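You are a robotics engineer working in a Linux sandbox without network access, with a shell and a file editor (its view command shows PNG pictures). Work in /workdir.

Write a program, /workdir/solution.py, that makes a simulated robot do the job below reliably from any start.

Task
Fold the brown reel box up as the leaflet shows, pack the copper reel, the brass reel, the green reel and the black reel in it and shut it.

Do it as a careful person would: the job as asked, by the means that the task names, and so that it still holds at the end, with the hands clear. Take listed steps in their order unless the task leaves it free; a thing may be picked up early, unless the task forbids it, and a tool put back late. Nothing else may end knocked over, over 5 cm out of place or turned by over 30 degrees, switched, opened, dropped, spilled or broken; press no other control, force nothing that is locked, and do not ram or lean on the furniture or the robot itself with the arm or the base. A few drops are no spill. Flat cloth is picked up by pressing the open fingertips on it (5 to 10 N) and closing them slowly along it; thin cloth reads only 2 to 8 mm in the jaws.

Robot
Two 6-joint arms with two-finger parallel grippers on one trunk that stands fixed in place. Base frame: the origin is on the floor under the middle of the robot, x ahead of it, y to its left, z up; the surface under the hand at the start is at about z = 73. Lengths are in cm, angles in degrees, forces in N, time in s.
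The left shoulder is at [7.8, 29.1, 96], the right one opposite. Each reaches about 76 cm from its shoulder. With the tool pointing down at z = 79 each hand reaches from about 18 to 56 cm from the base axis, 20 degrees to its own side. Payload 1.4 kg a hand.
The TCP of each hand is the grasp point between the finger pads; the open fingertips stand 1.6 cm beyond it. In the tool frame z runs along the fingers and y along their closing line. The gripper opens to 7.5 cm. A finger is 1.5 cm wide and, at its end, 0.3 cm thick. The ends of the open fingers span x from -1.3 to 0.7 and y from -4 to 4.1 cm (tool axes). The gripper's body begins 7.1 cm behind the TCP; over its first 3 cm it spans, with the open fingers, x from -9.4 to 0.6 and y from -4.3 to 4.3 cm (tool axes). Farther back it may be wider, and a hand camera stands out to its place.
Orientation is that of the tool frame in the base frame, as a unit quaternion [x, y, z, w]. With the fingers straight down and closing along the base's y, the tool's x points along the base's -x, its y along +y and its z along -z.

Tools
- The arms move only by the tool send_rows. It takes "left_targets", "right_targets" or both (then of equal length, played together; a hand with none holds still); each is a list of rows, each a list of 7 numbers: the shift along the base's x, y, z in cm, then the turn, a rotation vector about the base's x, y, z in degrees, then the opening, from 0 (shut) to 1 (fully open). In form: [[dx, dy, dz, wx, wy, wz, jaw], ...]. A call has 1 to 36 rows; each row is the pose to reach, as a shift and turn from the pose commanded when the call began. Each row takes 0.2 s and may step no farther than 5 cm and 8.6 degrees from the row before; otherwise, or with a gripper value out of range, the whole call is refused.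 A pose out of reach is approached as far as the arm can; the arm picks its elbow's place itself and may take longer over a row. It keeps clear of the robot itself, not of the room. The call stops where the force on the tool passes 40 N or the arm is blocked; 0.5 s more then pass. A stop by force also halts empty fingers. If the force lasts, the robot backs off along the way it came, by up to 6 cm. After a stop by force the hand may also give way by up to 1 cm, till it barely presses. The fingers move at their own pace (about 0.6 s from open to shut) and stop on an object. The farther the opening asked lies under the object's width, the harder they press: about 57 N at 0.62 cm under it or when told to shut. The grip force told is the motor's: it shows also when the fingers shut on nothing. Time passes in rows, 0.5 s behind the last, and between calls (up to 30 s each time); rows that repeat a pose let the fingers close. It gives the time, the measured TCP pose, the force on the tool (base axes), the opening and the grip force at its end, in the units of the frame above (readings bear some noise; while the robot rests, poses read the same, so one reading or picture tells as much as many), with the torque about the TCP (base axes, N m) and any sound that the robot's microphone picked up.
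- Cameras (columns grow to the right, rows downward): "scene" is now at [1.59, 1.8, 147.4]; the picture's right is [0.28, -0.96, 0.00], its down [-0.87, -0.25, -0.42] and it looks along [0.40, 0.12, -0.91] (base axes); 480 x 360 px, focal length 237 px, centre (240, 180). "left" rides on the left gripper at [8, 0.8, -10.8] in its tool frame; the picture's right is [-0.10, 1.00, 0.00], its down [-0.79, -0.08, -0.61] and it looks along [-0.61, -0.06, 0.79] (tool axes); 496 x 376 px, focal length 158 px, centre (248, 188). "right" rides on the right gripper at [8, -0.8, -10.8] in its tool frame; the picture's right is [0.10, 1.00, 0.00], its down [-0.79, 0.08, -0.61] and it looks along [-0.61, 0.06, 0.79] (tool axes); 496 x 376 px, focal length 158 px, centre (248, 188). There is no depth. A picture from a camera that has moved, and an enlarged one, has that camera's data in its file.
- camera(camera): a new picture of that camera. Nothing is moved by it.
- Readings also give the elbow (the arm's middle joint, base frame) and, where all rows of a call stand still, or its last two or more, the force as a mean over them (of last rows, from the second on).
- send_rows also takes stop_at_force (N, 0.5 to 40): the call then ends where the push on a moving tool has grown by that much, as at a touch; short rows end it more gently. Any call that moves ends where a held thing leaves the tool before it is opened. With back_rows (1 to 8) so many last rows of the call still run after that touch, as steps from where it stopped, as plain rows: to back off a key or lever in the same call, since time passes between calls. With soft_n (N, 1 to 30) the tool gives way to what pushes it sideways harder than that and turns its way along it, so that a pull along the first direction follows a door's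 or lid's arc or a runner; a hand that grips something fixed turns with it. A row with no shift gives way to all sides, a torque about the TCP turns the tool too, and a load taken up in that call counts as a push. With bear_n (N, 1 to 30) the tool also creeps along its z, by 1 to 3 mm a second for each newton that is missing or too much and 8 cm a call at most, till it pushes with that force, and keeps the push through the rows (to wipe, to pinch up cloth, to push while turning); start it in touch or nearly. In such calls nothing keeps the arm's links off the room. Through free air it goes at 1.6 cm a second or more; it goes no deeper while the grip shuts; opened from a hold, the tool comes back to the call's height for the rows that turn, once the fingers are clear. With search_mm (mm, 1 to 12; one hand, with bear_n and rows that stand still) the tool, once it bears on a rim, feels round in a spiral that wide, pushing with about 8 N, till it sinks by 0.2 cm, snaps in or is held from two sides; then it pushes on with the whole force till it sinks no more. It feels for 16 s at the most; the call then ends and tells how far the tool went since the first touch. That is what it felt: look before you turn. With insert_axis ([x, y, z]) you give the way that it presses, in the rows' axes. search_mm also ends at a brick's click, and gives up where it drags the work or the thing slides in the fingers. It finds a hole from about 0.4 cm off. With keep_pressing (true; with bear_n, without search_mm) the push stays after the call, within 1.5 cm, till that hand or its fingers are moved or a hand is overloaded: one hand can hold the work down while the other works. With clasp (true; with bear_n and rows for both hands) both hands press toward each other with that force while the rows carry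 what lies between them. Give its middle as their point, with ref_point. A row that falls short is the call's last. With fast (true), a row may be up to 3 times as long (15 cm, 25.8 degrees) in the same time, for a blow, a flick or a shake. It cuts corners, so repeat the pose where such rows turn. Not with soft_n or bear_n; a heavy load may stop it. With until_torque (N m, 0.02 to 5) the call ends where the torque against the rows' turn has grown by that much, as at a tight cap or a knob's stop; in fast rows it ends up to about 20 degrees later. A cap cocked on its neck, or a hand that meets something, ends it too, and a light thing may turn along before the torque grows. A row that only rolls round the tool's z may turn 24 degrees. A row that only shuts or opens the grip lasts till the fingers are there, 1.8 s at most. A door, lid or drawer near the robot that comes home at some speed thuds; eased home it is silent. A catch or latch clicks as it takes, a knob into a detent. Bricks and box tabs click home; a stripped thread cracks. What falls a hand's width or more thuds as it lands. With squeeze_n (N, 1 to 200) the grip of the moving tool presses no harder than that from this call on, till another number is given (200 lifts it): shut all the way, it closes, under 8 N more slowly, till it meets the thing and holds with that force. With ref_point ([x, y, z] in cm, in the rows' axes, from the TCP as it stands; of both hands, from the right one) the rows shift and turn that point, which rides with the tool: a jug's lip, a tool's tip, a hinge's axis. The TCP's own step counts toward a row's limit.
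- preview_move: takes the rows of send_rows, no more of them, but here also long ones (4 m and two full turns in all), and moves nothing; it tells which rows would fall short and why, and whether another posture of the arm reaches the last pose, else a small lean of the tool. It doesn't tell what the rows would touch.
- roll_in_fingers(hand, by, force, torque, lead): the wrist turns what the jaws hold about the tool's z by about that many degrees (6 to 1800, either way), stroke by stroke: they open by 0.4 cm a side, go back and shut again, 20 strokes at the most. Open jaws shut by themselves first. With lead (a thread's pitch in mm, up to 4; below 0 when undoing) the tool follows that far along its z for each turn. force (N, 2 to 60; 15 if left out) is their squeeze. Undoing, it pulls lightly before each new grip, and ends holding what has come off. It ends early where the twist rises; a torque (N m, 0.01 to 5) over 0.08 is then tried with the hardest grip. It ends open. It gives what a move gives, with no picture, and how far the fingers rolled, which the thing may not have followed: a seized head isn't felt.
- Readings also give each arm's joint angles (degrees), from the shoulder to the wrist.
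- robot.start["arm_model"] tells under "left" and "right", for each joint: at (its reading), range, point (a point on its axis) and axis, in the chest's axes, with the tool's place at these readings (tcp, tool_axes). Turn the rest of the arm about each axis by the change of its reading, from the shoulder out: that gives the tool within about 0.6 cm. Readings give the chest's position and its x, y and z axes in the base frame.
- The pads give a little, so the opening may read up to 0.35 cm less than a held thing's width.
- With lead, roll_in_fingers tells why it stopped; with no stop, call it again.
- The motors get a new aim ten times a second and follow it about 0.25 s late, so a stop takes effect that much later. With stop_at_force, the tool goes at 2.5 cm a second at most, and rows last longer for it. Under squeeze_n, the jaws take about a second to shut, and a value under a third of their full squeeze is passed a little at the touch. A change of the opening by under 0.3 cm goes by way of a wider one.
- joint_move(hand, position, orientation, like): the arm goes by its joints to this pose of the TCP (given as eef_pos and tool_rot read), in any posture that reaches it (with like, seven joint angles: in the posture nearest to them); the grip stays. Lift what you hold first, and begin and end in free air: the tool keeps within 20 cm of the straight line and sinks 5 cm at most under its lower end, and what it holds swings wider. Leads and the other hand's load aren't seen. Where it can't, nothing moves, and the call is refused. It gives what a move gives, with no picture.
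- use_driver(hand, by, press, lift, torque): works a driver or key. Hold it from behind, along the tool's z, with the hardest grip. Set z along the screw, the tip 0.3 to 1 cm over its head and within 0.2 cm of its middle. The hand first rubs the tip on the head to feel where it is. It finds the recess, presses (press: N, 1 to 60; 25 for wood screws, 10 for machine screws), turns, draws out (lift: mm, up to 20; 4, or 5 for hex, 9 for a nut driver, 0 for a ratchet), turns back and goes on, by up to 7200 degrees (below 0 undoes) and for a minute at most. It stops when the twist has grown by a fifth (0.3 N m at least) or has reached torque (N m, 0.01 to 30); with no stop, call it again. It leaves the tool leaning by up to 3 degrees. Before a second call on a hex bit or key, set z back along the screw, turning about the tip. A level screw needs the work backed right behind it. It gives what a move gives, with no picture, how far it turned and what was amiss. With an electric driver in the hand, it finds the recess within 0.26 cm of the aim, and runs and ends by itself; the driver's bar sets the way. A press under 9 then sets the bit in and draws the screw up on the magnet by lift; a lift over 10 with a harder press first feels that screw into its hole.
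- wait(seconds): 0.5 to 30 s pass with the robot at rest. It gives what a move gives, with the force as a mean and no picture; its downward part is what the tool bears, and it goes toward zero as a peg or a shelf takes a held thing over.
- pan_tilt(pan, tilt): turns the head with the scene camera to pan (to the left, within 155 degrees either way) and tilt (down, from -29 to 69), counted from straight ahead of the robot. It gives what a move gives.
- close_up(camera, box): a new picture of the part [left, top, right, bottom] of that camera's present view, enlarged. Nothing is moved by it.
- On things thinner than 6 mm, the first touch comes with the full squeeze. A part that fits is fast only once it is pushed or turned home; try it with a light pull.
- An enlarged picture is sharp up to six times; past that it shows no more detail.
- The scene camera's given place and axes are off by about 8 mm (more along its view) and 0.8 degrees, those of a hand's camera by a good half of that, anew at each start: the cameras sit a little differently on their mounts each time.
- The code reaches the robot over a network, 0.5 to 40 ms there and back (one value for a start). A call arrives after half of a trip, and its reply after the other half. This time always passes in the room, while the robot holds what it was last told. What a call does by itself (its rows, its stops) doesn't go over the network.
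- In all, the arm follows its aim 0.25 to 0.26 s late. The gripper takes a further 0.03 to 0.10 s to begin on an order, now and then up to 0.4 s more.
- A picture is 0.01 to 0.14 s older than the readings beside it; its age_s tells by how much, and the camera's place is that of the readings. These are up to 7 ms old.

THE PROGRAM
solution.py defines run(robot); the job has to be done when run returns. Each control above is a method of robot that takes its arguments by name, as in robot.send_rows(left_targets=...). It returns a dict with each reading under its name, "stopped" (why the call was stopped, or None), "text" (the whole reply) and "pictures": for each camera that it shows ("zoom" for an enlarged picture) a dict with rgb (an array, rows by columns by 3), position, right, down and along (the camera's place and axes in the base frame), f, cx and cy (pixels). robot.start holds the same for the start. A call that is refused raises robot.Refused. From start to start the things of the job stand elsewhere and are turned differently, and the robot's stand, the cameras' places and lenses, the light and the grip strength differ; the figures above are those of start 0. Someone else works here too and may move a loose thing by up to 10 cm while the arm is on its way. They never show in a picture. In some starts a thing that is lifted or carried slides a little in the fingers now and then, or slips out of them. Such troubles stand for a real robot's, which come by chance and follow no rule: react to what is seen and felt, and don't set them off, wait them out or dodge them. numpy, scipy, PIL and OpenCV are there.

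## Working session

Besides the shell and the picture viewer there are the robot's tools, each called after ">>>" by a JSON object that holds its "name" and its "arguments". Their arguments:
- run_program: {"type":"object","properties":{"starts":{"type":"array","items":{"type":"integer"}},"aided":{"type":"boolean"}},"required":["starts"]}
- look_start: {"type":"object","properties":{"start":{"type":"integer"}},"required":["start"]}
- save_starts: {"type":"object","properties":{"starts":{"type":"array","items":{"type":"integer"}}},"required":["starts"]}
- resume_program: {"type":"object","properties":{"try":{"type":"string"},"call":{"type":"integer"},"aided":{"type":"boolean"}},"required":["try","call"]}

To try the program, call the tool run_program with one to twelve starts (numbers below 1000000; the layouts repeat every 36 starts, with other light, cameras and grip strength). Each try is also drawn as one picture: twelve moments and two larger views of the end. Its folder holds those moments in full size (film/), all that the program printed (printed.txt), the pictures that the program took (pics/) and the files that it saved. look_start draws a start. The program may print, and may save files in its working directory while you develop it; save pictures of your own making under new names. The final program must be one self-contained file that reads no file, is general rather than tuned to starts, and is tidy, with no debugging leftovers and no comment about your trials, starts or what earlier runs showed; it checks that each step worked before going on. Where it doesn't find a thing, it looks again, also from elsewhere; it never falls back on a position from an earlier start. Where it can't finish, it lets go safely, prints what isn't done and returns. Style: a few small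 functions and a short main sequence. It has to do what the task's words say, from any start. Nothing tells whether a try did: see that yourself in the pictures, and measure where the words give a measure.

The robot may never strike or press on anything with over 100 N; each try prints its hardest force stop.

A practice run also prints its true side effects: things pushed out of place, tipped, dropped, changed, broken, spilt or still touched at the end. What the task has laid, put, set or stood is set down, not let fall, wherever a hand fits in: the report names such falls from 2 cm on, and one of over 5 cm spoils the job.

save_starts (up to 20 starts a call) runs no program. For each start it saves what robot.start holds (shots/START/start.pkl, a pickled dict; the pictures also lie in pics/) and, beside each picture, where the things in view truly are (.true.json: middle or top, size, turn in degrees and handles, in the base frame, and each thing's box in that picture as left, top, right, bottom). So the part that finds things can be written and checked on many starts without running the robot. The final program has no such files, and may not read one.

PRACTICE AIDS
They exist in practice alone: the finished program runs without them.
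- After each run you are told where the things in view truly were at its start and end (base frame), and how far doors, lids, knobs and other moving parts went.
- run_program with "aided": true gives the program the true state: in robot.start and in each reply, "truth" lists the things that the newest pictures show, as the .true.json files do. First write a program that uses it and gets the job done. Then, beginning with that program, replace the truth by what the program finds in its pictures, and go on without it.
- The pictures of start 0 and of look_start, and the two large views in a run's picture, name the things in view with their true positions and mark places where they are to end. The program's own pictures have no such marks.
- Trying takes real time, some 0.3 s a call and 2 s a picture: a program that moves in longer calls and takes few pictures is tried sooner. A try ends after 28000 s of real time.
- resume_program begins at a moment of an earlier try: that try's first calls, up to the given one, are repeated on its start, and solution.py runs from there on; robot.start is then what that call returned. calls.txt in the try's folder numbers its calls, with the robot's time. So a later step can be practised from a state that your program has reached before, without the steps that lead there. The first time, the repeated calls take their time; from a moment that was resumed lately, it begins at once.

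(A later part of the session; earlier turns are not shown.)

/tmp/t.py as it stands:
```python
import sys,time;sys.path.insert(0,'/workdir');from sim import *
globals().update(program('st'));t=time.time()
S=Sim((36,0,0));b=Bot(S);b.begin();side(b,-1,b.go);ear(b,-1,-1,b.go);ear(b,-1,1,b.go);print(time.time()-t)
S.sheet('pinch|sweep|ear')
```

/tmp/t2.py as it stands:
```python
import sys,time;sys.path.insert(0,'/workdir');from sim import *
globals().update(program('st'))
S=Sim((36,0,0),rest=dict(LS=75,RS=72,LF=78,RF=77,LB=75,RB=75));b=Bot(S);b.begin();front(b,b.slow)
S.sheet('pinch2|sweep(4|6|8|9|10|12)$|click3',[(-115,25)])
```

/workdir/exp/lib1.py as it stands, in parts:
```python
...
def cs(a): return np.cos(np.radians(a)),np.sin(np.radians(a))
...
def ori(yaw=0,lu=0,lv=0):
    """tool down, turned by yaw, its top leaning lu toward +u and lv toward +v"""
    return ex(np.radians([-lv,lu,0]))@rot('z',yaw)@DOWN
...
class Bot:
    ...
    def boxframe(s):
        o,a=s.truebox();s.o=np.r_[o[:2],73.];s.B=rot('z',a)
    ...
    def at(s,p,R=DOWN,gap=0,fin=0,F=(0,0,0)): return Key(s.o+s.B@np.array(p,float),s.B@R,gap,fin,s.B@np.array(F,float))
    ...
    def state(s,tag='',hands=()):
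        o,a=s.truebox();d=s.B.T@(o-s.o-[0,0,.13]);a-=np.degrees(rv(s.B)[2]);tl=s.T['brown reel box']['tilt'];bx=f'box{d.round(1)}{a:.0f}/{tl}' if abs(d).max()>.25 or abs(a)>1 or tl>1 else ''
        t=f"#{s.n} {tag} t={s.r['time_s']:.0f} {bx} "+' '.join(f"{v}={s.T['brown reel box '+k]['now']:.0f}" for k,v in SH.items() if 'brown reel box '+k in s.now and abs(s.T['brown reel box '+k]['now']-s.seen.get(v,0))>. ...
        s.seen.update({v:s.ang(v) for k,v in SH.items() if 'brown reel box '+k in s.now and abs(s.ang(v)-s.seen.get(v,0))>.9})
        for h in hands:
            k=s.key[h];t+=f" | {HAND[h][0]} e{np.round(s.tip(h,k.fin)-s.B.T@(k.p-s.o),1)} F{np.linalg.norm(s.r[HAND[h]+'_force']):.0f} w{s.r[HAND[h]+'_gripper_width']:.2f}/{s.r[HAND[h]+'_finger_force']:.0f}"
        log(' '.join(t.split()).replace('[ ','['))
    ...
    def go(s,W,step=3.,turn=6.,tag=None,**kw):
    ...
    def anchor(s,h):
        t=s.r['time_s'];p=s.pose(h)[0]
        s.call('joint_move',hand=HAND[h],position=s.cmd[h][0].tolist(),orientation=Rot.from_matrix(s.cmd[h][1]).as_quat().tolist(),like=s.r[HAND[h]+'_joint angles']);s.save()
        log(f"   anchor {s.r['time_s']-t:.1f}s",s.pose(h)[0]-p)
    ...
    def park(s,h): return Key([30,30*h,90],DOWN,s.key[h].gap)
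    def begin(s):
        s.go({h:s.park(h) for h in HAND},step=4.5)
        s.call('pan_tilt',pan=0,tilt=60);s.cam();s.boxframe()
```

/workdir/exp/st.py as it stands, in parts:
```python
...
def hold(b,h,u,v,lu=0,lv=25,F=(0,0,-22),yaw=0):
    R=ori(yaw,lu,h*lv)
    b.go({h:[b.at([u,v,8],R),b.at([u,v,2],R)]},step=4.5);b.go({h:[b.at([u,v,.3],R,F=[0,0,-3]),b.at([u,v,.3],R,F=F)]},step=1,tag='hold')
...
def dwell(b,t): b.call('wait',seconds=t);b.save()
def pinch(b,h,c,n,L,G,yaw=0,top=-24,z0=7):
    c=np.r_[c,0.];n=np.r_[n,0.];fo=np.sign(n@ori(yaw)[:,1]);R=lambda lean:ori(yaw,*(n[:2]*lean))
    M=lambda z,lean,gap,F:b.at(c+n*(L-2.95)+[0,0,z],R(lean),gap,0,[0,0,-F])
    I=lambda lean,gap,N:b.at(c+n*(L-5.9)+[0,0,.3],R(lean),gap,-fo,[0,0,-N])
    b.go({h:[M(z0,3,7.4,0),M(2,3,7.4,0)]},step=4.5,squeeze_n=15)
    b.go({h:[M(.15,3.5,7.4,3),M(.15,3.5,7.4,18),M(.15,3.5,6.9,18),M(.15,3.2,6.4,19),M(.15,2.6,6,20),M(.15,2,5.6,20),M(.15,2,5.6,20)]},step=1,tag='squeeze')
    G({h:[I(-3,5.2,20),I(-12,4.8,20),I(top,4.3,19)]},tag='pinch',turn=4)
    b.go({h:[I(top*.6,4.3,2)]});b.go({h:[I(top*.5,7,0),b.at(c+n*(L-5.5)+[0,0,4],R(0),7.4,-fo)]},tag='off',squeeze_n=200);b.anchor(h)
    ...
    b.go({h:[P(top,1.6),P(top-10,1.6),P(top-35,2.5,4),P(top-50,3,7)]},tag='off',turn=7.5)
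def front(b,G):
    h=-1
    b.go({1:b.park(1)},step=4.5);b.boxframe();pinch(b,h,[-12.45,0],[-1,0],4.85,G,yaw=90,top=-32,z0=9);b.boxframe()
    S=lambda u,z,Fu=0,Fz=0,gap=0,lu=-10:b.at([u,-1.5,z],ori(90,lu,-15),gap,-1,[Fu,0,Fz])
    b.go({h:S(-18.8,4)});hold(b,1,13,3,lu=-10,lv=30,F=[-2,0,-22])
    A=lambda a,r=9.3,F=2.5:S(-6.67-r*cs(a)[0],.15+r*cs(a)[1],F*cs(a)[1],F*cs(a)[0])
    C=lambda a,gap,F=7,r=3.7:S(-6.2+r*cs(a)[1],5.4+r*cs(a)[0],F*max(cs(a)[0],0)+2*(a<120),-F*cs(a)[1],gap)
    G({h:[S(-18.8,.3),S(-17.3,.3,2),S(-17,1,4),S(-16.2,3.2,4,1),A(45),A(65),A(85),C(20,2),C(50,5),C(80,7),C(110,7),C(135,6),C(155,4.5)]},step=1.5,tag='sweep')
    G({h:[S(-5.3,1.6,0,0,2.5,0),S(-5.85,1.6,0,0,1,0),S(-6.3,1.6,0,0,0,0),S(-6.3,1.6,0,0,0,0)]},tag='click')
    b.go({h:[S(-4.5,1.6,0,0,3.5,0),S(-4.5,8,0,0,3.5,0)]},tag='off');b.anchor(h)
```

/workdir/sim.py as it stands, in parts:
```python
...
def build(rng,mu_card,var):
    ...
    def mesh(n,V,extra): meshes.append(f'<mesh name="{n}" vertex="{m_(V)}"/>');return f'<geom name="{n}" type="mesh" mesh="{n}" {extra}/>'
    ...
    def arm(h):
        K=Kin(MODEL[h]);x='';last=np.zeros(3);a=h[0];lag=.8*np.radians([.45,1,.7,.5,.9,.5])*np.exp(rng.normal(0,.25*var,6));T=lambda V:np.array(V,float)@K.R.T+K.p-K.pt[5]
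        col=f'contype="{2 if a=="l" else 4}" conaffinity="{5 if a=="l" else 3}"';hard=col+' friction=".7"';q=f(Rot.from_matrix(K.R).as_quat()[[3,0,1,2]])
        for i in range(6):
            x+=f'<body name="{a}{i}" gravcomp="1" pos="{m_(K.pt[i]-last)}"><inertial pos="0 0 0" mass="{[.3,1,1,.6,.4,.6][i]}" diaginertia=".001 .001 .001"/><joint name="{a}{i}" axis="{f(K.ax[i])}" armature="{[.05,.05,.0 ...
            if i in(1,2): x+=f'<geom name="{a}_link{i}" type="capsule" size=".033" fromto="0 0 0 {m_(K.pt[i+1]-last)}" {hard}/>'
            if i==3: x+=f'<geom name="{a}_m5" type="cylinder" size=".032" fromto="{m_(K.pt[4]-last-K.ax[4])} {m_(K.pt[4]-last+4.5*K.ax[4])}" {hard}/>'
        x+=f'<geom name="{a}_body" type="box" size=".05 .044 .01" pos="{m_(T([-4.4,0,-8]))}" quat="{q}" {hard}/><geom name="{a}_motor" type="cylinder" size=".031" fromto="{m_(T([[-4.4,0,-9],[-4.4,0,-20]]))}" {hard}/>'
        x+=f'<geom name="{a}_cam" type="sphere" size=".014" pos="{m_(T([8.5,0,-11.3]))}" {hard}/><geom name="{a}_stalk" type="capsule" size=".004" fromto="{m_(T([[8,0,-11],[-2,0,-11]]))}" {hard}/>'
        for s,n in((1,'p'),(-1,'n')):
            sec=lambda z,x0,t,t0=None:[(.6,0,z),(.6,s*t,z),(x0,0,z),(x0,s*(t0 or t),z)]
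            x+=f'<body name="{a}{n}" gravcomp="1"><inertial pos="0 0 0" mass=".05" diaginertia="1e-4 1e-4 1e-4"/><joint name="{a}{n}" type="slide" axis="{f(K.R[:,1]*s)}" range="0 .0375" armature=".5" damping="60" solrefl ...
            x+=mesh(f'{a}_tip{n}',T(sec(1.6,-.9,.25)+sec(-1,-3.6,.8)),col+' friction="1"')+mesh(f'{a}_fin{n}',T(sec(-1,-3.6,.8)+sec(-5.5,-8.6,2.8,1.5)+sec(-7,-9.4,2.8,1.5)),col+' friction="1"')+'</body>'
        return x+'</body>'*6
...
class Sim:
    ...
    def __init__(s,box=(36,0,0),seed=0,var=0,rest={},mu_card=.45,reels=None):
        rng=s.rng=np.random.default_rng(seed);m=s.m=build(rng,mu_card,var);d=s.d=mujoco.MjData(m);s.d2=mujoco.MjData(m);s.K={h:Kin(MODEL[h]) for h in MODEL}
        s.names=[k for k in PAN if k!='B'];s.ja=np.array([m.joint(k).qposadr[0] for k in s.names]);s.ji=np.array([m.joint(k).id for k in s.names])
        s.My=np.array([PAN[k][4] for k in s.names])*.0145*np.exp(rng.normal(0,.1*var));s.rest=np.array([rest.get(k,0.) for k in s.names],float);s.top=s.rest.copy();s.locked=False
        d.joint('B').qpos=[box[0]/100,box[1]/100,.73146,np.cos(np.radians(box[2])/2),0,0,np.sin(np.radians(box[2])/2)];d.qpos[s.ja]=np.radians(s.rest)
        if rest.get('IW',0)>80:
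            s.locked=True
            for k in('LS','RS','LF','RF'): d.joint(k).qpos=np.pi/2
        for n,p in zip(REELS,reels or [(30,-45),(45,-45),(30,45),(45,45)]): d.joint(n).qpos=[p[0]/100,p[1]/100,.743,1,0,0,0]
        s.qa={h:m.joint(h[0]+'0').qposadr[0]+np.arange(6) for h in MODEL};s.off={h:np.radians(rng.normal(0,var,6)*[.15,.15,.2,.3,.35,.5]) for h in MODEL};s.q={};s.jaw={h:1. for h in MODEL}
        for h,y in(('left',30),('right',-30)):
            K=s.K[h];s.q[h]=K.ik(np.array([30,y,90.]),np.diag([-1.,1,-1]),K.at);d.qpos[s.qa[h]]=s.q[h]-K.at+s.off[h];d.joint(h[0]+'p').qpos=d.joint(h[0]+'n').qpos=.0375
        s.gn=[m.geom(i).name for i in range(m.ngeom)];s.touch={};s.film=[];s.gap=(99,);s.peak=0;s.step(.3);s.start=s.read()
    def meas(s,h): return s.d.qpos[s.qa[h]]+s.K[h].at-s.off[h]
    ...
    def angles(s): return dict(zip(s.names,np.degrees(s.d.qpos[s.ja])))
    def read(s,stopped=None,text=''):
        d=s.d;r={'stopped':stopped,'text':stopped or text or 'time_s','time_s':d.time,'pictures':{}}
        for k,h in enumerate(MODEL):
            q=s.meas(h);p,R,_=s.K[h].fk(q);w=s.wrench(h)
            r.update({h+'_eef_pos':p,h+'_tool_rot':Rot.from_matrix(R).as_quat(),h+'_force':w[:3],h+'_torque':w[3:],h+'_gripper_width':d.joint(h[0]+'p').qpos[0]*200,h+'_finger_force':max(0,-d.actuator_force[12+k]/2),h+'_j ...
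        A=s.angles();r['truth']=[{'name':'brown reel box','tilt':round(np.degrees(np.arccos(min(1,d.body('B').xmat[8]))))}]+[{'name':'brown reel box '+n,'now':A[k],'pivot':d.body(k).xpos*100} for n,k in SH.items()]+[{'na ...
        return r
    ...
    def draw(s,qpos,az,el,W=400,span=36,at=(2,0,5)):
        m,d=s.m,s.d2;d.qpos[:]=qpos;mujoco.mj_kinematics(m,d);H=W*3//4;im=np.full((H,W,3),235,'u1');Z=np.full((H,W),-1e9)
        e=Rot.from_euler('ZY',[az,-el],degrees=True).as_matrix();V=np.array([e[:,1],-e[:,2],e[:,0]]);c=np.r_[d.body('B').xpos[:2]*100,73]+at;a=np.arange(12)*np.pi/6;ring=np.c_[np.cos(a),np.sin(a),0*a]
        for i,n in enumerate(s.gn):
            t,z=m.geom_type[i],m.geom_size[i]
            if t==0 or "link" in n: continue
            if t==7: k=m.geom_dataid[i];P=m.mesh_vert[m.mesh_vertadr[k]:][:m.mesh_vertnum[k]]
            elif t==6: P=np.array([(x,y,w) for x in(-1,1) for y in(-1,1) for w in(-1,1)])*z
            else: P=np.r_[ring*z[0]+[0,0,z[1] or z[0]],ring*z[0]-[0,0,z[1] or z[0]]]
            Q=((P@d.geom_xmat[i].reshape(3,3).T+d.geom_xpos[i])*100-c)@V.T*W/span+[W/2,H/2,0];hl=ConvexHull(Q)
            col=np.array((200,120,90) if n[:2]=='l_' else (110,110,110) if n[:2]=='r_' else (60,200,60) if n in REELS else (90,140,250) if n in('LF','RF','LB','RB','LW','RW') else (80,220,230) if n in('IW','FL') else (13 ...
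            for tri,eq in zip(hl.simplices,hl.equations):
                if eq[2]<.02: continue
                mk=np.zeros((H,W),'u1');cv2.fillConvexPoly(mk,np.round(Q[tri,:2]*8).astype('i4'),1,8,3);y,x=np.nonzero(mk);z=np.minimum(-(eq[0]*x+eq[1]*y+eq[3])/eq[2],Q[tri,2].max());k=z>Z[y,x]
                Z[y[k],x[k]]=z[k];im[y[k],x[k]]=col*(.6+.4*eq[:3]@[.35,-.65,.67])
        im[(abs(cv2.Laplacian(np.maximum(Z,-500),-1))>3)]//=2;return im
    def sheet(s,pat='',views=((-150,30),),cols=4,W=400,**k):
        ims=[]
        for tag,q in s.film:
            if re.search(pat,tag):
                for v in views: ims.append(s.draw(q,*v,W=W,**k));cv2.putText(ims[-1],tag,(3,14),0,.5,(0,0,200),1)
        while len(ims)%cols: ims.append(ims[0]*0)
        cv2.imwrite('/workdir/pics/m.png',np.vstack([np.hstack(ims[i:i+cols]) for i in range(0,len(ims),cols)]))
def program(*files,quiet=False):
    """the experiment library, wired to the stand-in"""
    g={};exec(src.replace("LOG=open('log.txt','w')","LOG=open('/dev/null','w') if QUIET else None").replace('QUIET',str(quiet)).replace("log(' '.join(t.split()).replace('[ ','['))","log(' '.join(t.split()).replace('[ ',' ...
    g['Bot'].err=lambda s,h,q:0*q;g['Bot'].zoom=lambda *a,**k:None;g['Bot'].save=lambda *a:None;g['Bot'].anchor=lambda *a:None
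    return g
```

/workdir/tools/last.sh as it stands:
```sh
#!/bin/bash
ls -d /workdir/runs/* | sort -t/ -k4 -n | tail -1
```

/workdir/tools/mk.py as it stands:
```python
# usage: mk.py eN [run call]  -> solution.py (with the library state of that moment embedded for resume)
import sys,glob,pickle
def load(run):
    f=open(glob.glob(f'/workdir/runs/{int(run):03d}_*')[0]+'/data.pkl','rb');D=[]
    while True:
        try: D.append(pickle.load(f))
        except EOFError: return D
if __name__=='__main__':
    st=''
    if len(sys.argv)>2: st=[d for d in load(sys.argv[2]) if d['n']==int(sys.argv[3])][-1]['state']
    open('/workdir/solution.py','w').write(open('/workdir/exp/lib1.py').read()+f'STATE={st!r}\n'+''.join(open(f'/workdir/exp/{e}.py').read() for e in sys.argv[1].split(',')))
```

View /workdir/pics/m.png

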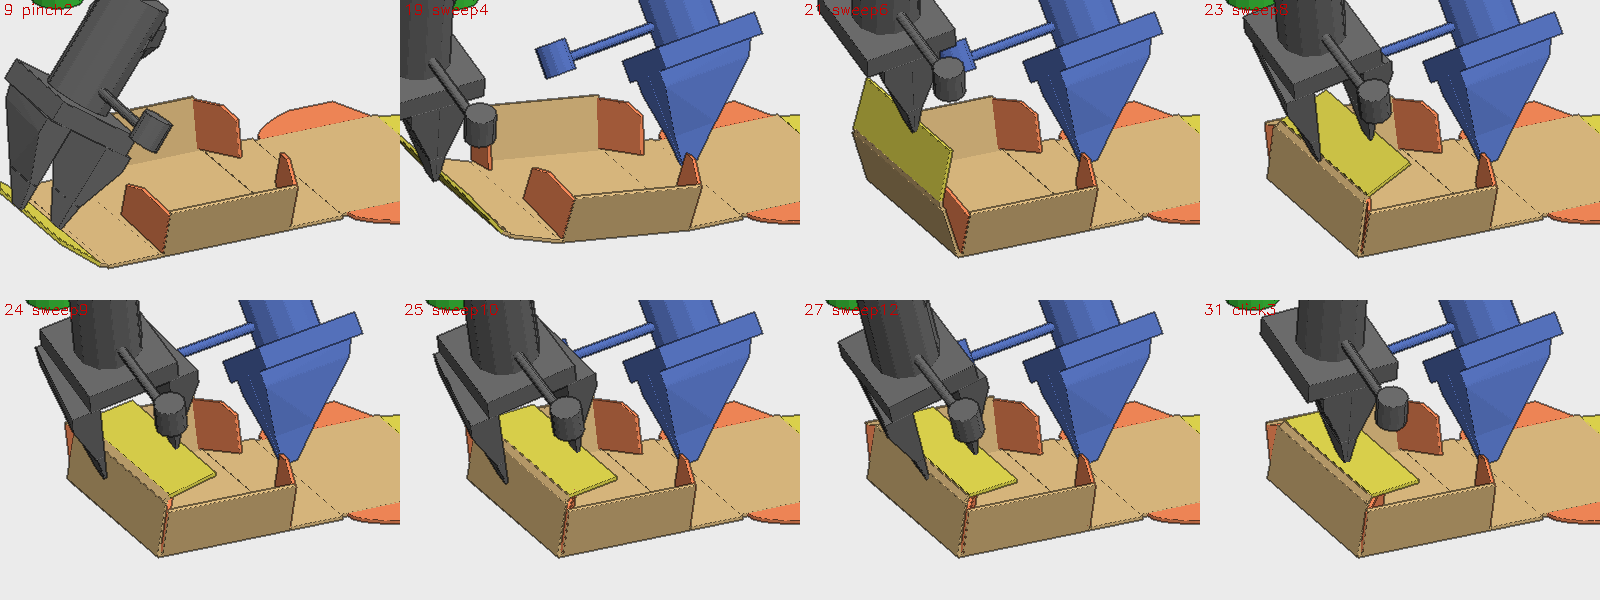

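```bash
cd /workdir
mkdir -p loc; cp /tmp/t.py loc/t1.py; cp /tmp/t2.py loc/t2.py
python3 - <<'E'
s=open('/workdir/sim.py').read()
s=s.replace("            x+=mesh(f'{a}_tip{n}'","""            x+=''.join(f'<geom name="{a}_tip{n}.{i}" type="sphere" size=".0015" pos="{m_(T([u,s*.09,z]))}" contype="8" conaffinity="1" friction="1" priority="1" solref=".004 1" solimp=".99 .999 .001"/>' for i,(u,z) in enumerate([(.4,1.05),(-1,1.05),(.4,.1),(-1.5,.1)]))
            x+=mesh(f'{a}_tip{n}'""").replace("s.gn=[m.geom(i).name for","s.gn=[m.geom(i).name.split('.')[0] for").replace('''if t==0 or "link" in n''','''if t==0 or "link" in n or (t==2 and z[0]<.002)''')
open('/workdir/sim.py','w').write(s)
E
python3 loc/t1.py | tail -7 | cut -c1-150
cat > loc/t3.py <<'E'
import sys,time;sys.path.insert(0,'/workdir');from sim import *
from multiprocessing import Pool
globals().update(program('st',quiet=True))
def job(a):
    s,e=a;S=Sim((36,0,0),rest=dict(LS=s,RS=s,LF=e,RF=e,LB=75,RB=75));b=Bot(S);b.begin();front(b,b.go);A=S.angles()
    return 'ok' if S.locked and max(A['LF'],A['RF'])<96 else '%d/%d/%d'%(A['FW'],A['IW'],A['LF'])
with Pool(2) as p:
    for s in(78,82,85,88,92,97): print(s,p.map(job,[(s,e) for e in(45,55,65,75,85)]))
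E
python3 loc/t3.py
cat > exp/e7.py <<'E'
def run(robot):
    b=Bot(robot);h=1
    S=lambda n,z,Fn=0,Fz=0:b.at([-1,h*(9.15+n),z],ori(0,-5,h*12),0,0,[0,-h*Fn,Fz])
    A=lambda a,r=3.9,F=4:S(r*cs(a)[0]+.5*cs(a)[1],.15+r*cs(a)[1],F*cs(a)[1],F*cs(a)[0])
    for a,F,t in[(132,5,10),(132,5,20),(140,5,1),(140,5,8),(150,6,1)]:
        b.go({h:[A(90,F=0),A(115,F=2),A(a,F=F)]},step=1.2,tag='fold');dwell(b,t);b.state(f'dwell {t}')
        b.go({h:[A(100,F=0),S(3,4)]},tag='off')
E
python3 tools/mk.py st,e7 21 53
```

```text
#17 grip t=30 RS=84 RF=34 | r e[-0.5 0.5 -0.1] F7 w0.37/57 | B:l_tipp=29 RF:r_tipp=58 RF:r_tipn=57
#18 ear t=34 RS=85 RF=140 | r e[0.7 0.5 -0.1] F5 w0.37/57 | B:l_tipp=26 RF:r_tipp=58 RF:r_tipn=58
#20 off t=38 RS=77 RF=77 | r e[-0.1 0.1 0.1] F6 w3.00/0 | B:l_tipp=26 RF:r_tipp=57 RF:r_tipn=57
#22 grip t=43 RS=84 | r e[-0.2 0. -0.1] F9 w0.37/57 | B:l_tipp=31 RB:r_tipp=57 RB:r_tipn=57
#23 ear t=48 RS=86 RB=140 | r e[0.2 -0.2 -0.2] F9 w0.37/57 | B:l_tipp=26 RB:r_tipp=57 RB:r_tipn=58 GAP1.6,l_m5,r_body
#25 off t=52 RS=77 RB=77 | r e[0.3 -0.2 0.1] F9 w3.00/0 | B:l_tipp=26 RB:r_tipp=57 RB:r_tipn=58
2.8323192596435547
78 ['77/35/85', '15/1/54', 'ok', 'ok', 'ok']
82 ['78/32/86', '14/1/54', 'ok', 'ok', 'ok']
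85 ['ok', '13/2/54', 'ok', 'ok', 'ok']
88 ['50/11/74', 'ok', 'ok', 'ok', 'ok']
92 ['51/9/75', '51/5/76', 'ok', 'ok', 'ok']
97 ['51/10/76', '50/5/78', 'ok', 'ok', '2/0/85']
```

>>> {"name": "resume_program", "arguments": {"try": "021_start0", "call": 53, "aided": true}}

```text
start 0: the program ran to its end; ended at 137 s after 15 calls; force stops 0; side effects: reel box is still touched; picture: runs/024_start0/film.png
truly, at the start (base frame, cm): brown reel box middle [38.1, 4.8, 73.1], turned -96.0 degrees; copper reel middle [19.8, -11.7, 74.0], turned -4.0 degrees; brown reel box inside top [38.3, 4.8, 73.3], turned -96.0 degrees; brass reel middle [21.8, 30.1, 74.0], turned -62.0 degrees; green reel middle [32.0, -16.0, 74.0], turned -86.0 degrees; black reel middle [53.9, 26.8, 74.0], turned -71.0 degrees; brown reel box right side middle [36.9, -6.9, 73.1], turned to 0.0 degrees (shut 90.0, open 0.0); brown reel box right front ear middle [27.7, -5.9, 73.1], turned to -0.0 degrees (shut 90.0, open 0.0); brown reel box right back ear middle [46.0, -7.8, 73.1], turned to 0.0 degrees (shut 90.0, open 0.0); brown reel box front wall middle [28.9, 5.7, 73.1], turned to -0.0 degrees (shut 90.0, open 0.0); brown reel box left front ear middle [30.1, 17.4, 73.1], turned to -0.0 degrees (shut 90.0, open 0.0); brown reel box wall top middle [26.1, 6.0, 73.1], turned to -0.0 degrees (shut 90.0, open 0.0); brown reel box inner wall middle [23.2, 6.3, 73.1], turned to -0.0 degrees (shut 90.0, open 0.0); brown reel box left side middle [39.3, 16.4, 73.1], turned to 0.0 degrees (shut 90.0, open 0.0); brown reel box back wall middle [47.3, 3.8, 73.1], turned to -0.0 degrees (shut 90.0, open 0.0); brown reel box right lid wing middle [55.1, -7.7, 73.1], turned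 to 0.0 degrees (shut 90.0, open 0.0)
truly, at the end (base frame, cm): brown reel box middle [38.2, 4.7, 73.1], turned -96.0 degrees; copper reel middle [19.8, -11.7, 74.0], turned -4.0 degrees; brown reel box inside top [38.3, 4.6, 73.3], turned -96.0 degrees; brass reel middle [21.8, 30.1, 74.0], turned -62.0 degrees; green reel middle [32.0, -16.0, 74.0], turned -86.0 degrees; black reel middle [53.9, 26.8, 74.0], turned -71.0 degrees; brown reel box left side middle [39.2, 14.1, 75.7], turned to 82.5 degrees (shut 90.0, open 0.0); brown reel box right side middle [37.0, -7.0, 73.2], turned to 0.1 degrees (shut 90.0, open 0.0); brown reel box left front ear middle [30.0, 15.1, 75.7], turned to -0.3 degrees (shut 90.0, open 0.0); brown reel box front wall middle [29.0, 5.6, 73.2], turned to 0.0 degrees (shut 90.0, open 0.0); brown reel box right front ear middle [27.8, -6.0, 73.2], turned to 0.0 degrees (shut 90.0, open 0.0); brown reel box left back ear middle [48.3, 13.2, 75.7], turned to -0.4 degrees (shut 90.0, open 0.0); brown reel box back wall middle [47.4, 3.7, 73.1], turned to 0.1 degrees (shut 90.0, open 0.0); brown reel box right back ear middle [46.1, -7.9, 73.2], turned to 0.3 degrees (shut 90.0, open 0.0); brown reel box wall top middle [26.1, 5.9, 73.2], turned to -0.0 degrees (shut 90.0, open 0.0); brown reel box inner wall middle [23.3, 6.2, 73.2], turned to -0.0 degrees (shut 90.0, open 0.0)
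truly, parts that move: brown reel box right side turns from 90 (shut) to 0 (open) degrees: 0 at the start, 0 to 0.1 on the way, 0.1 at the end; brown reel box right front ear turns from 90 (shut) to 0 (open) degrees: -0 at the start, -0 to -0 on the way, 0 at the end; brown reel box right back ear turns from 90 (shut) to 0 (open) degrees: 0 at the start, 0 to 0.3 on the way, 0.3 at the end; brown reel box front wall turns from 90 (shut) to 0 (open) degrees: -0 at the start, -0 to -0 on the way, 0 at the end; brown reel box left front ear turns from 90 (shut) to 0 (open) degrees: -0 at the start, -12.1 to -0 on the way, -0.3 at the end; brown reel box wall top turns from 90 (shut) to 0 (open) degrees: -0 at the start, -0 to -0 on the way, -0 at the end; brown reel box inner wall turns from 90 (shut) to 0 (open) degrees: -0 at the start, -0 to -0 on the way, -0 at the end; brown reel box left side turns from 90 (shut) to 0 (open) degrees: 0 at the start, 0 to 140.5 on the way, 82.5 at the end
```

```bash
cd /workdir; cat $(tools/last.sh)/log.txt | cut -c1-200
```

```text
#54 fold t=80 LS=135 LF=-2 LB=-2 | l e[-0. -0.3 -0. ] F4 w0.00/42
#55 dwell 10 t=91
#56 off t=92 LS=80 | l e[-0. -0.1 0.3] F2 w0.00/42
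#57 fold t=94 LS=135 | l e[-0. -0.5 0.1] F6 w0.00/42
#58 dwell 20 t=114
#59 off t=116 LS=81 | l e[-0.1 -0.1 0.2] F3 w0.00/42
#60 fold t=117 LS=137 LF=-4 LB=-4 | l e[0.2 -0.1 0.4] F6 w0.00/42
#61 dwell 1 t=119
#62 off t=120 LS=81 LF=-1 LB=-1 | l e[0.1 -0. 0.3] F3 w0.00/42
#63 fold t=122 LS=136 LF=-3 LB=-3 | l e[-0. -0. 0.4] F7 w0.00/42
#64 dwell 8 t=130 LF=-4 LB=-4
#65 off t=132 LS=81 LF=-1 LB=-1 | l e[0. -0.1 0.3] F3 w0.00/42
#66 fold t=134 LS=139 LF=-8 LB=-8 | l e[-0. 0.3 0.7] F10 w0.00/42
#67 dwell 1 t=135 LS=140 LF=-12 LB=-12
#68 off t=137 LS=82 LF=-0 LB=-0 | l e[-0. -0.1 0.3] F3 w0.00/42
```

```bash
cd /workdir && python3 - <<'E'
s=open('/workdir/exp/st.py').read()
s=s[:s.index('def front(')]+'''FP=dict(hold=0,Ff=7,F0=2,u0=-6.2,Fd=7,r=3.7,lv=-15)
def front(b,G,lift=True):
    h=-1;P=FP
    b.go({1:b.park(1)},step=4.5);b.boxframe()
    if lift: pinch(b,h,[-12.45,-2],[-1,0],4.85,G,yaw=90,top=-32,z0=9);b.boxframe()
    S=lambda u,z,Fu=0,Fz=0,gap=0,lu=-10:b.at([u,-1.5,z],ori(90,lu,P['lv']*min(1,z/3) if u<-10 else P['lv']),gap,-1,[Fu,0,Fz])
    b.go({h:S(-18.8,4)})
    if P['hold']: hold(b,1,3,3,lu=0,lv=32,F=[-2,0,-20],yaw=-90)
    else: hold(b,1,11,3,lu=-5,lv=30,F=[-2,0,-20])
    A=lambda a,r=9.3,F=2.5:S(-6.67-r*cs(a)[0],.15+r*cs(a)[1],F*cs(a)[1],F*cs(a)[0])
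    C=lambda a,gap,r=P['r']:S(P['u0']+r*cs(a)[1],5.4+r*cs(a)[0],P['Ff']*max(cs(a)[0],0)+P['F0']*(a<120),-P['Fd']*cs(a)[1],gap)
    G({h:[S(-18.8,.3),S(-17.3,.3,2),S(-17,1,4),S(-16.2,3.2,4,1),A(45),A(65),A(82),C(20,2),C(50,5),C(80,7),C(110,7),C(135,6),C(155,4.5)]},step=1.5,tag='sweep')
    G({h:[S(-5.3,1.6,0,0,2.5,0),S(-5.85,1.6,0,0,1,0),S(-6.3,1.6,0,0,0,0),S(-6.3,1.6,0,0,0,0)]},tag='click')
    b.go({h:[S(-4.5,1.6,0,0,3.5,0),S(-4.5,8,0,0,3.5,0)]},tag='off');b.anchor(h)
'''
open('/workdir/exp/st.py','w').write(s)
E
cat > loc/t4.py <<'E'
import sys,time;sys.path.insert(0,'/workdir');from sim import *
from multiprocessing import Pool
globals().update(program('st',quiet=True));F0=dict(FP)
def job(a):
    seed,P=a;FP.update(F0);FP.update(P);r=np.random.default_rng(seed);s=70+seed*.7
    S=Sim((36,0,0),seed,1,dict(LS=s+r.normal(0,1.5),RS=s+r.normal(0,1.5),LF=r.uniform(70,86),RF=r.uniform(70,86),LB=75,RB=75,WT=4,IW=6),r.uniform(.3,.6));b=Bot(S);b.begin();b.go({-1:b.at([-18,-2,10],ori(90))})
    g=[];n=S.note;S.note=lambda t:(g.append(S.gap[0]),n(t))[1]
    front(b,b.go,False);A=S.angles()
    return '.' if S.locked and max(A['LF'],A['RF'])<96 else 'J' if A['IW']>20 else 's',min(g)
with Pool(2) as p:
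    for P in eval(sys.argv[1]): R=p.map(job,[(s,P) for s in range(20)]);print(''.join(r[0] for r in R),'gap %.1f'%min(r[1] for r in R),P,flush=True)
E
python3 loc/t4.py "[{},dict(hold=1),dict(hold=1,lv=-28),dict(Ff=4,F0=0),dict(Ff=4,F0=0,u0=-7),dict(Ff=4,F0=2,Fd=9),dict(Ff=4,F0=0,hold=1,lv=-28)]"
```

```text
JJJJJJJ.JJJ....J..J. gap 5.0 {}
J.J.J.ssJ.s....s.... gap 0.0 {'hold': 1}
ssJ.J.ssJ.s....s.... gap 0.0 {'hold': 1, 'lv': -28}
J.J.J.J.JJ........J. gap 5.0 {'Ff': 4, 'F0': 0}
J.J.J.J.JJ.....J.... gap 5.0 {'Ff': 4, 'F0': 0, 'u0': -7}
JJJ.J.J.JJ........J. gap 5.0 {'Ff': 4, 'F0': 2, 'Fd': 9}
J.J.J.J.J........... gap 0.0 {'Ff': 4, 'F0': 0, 'hold': 1, 'lv': -28}
```

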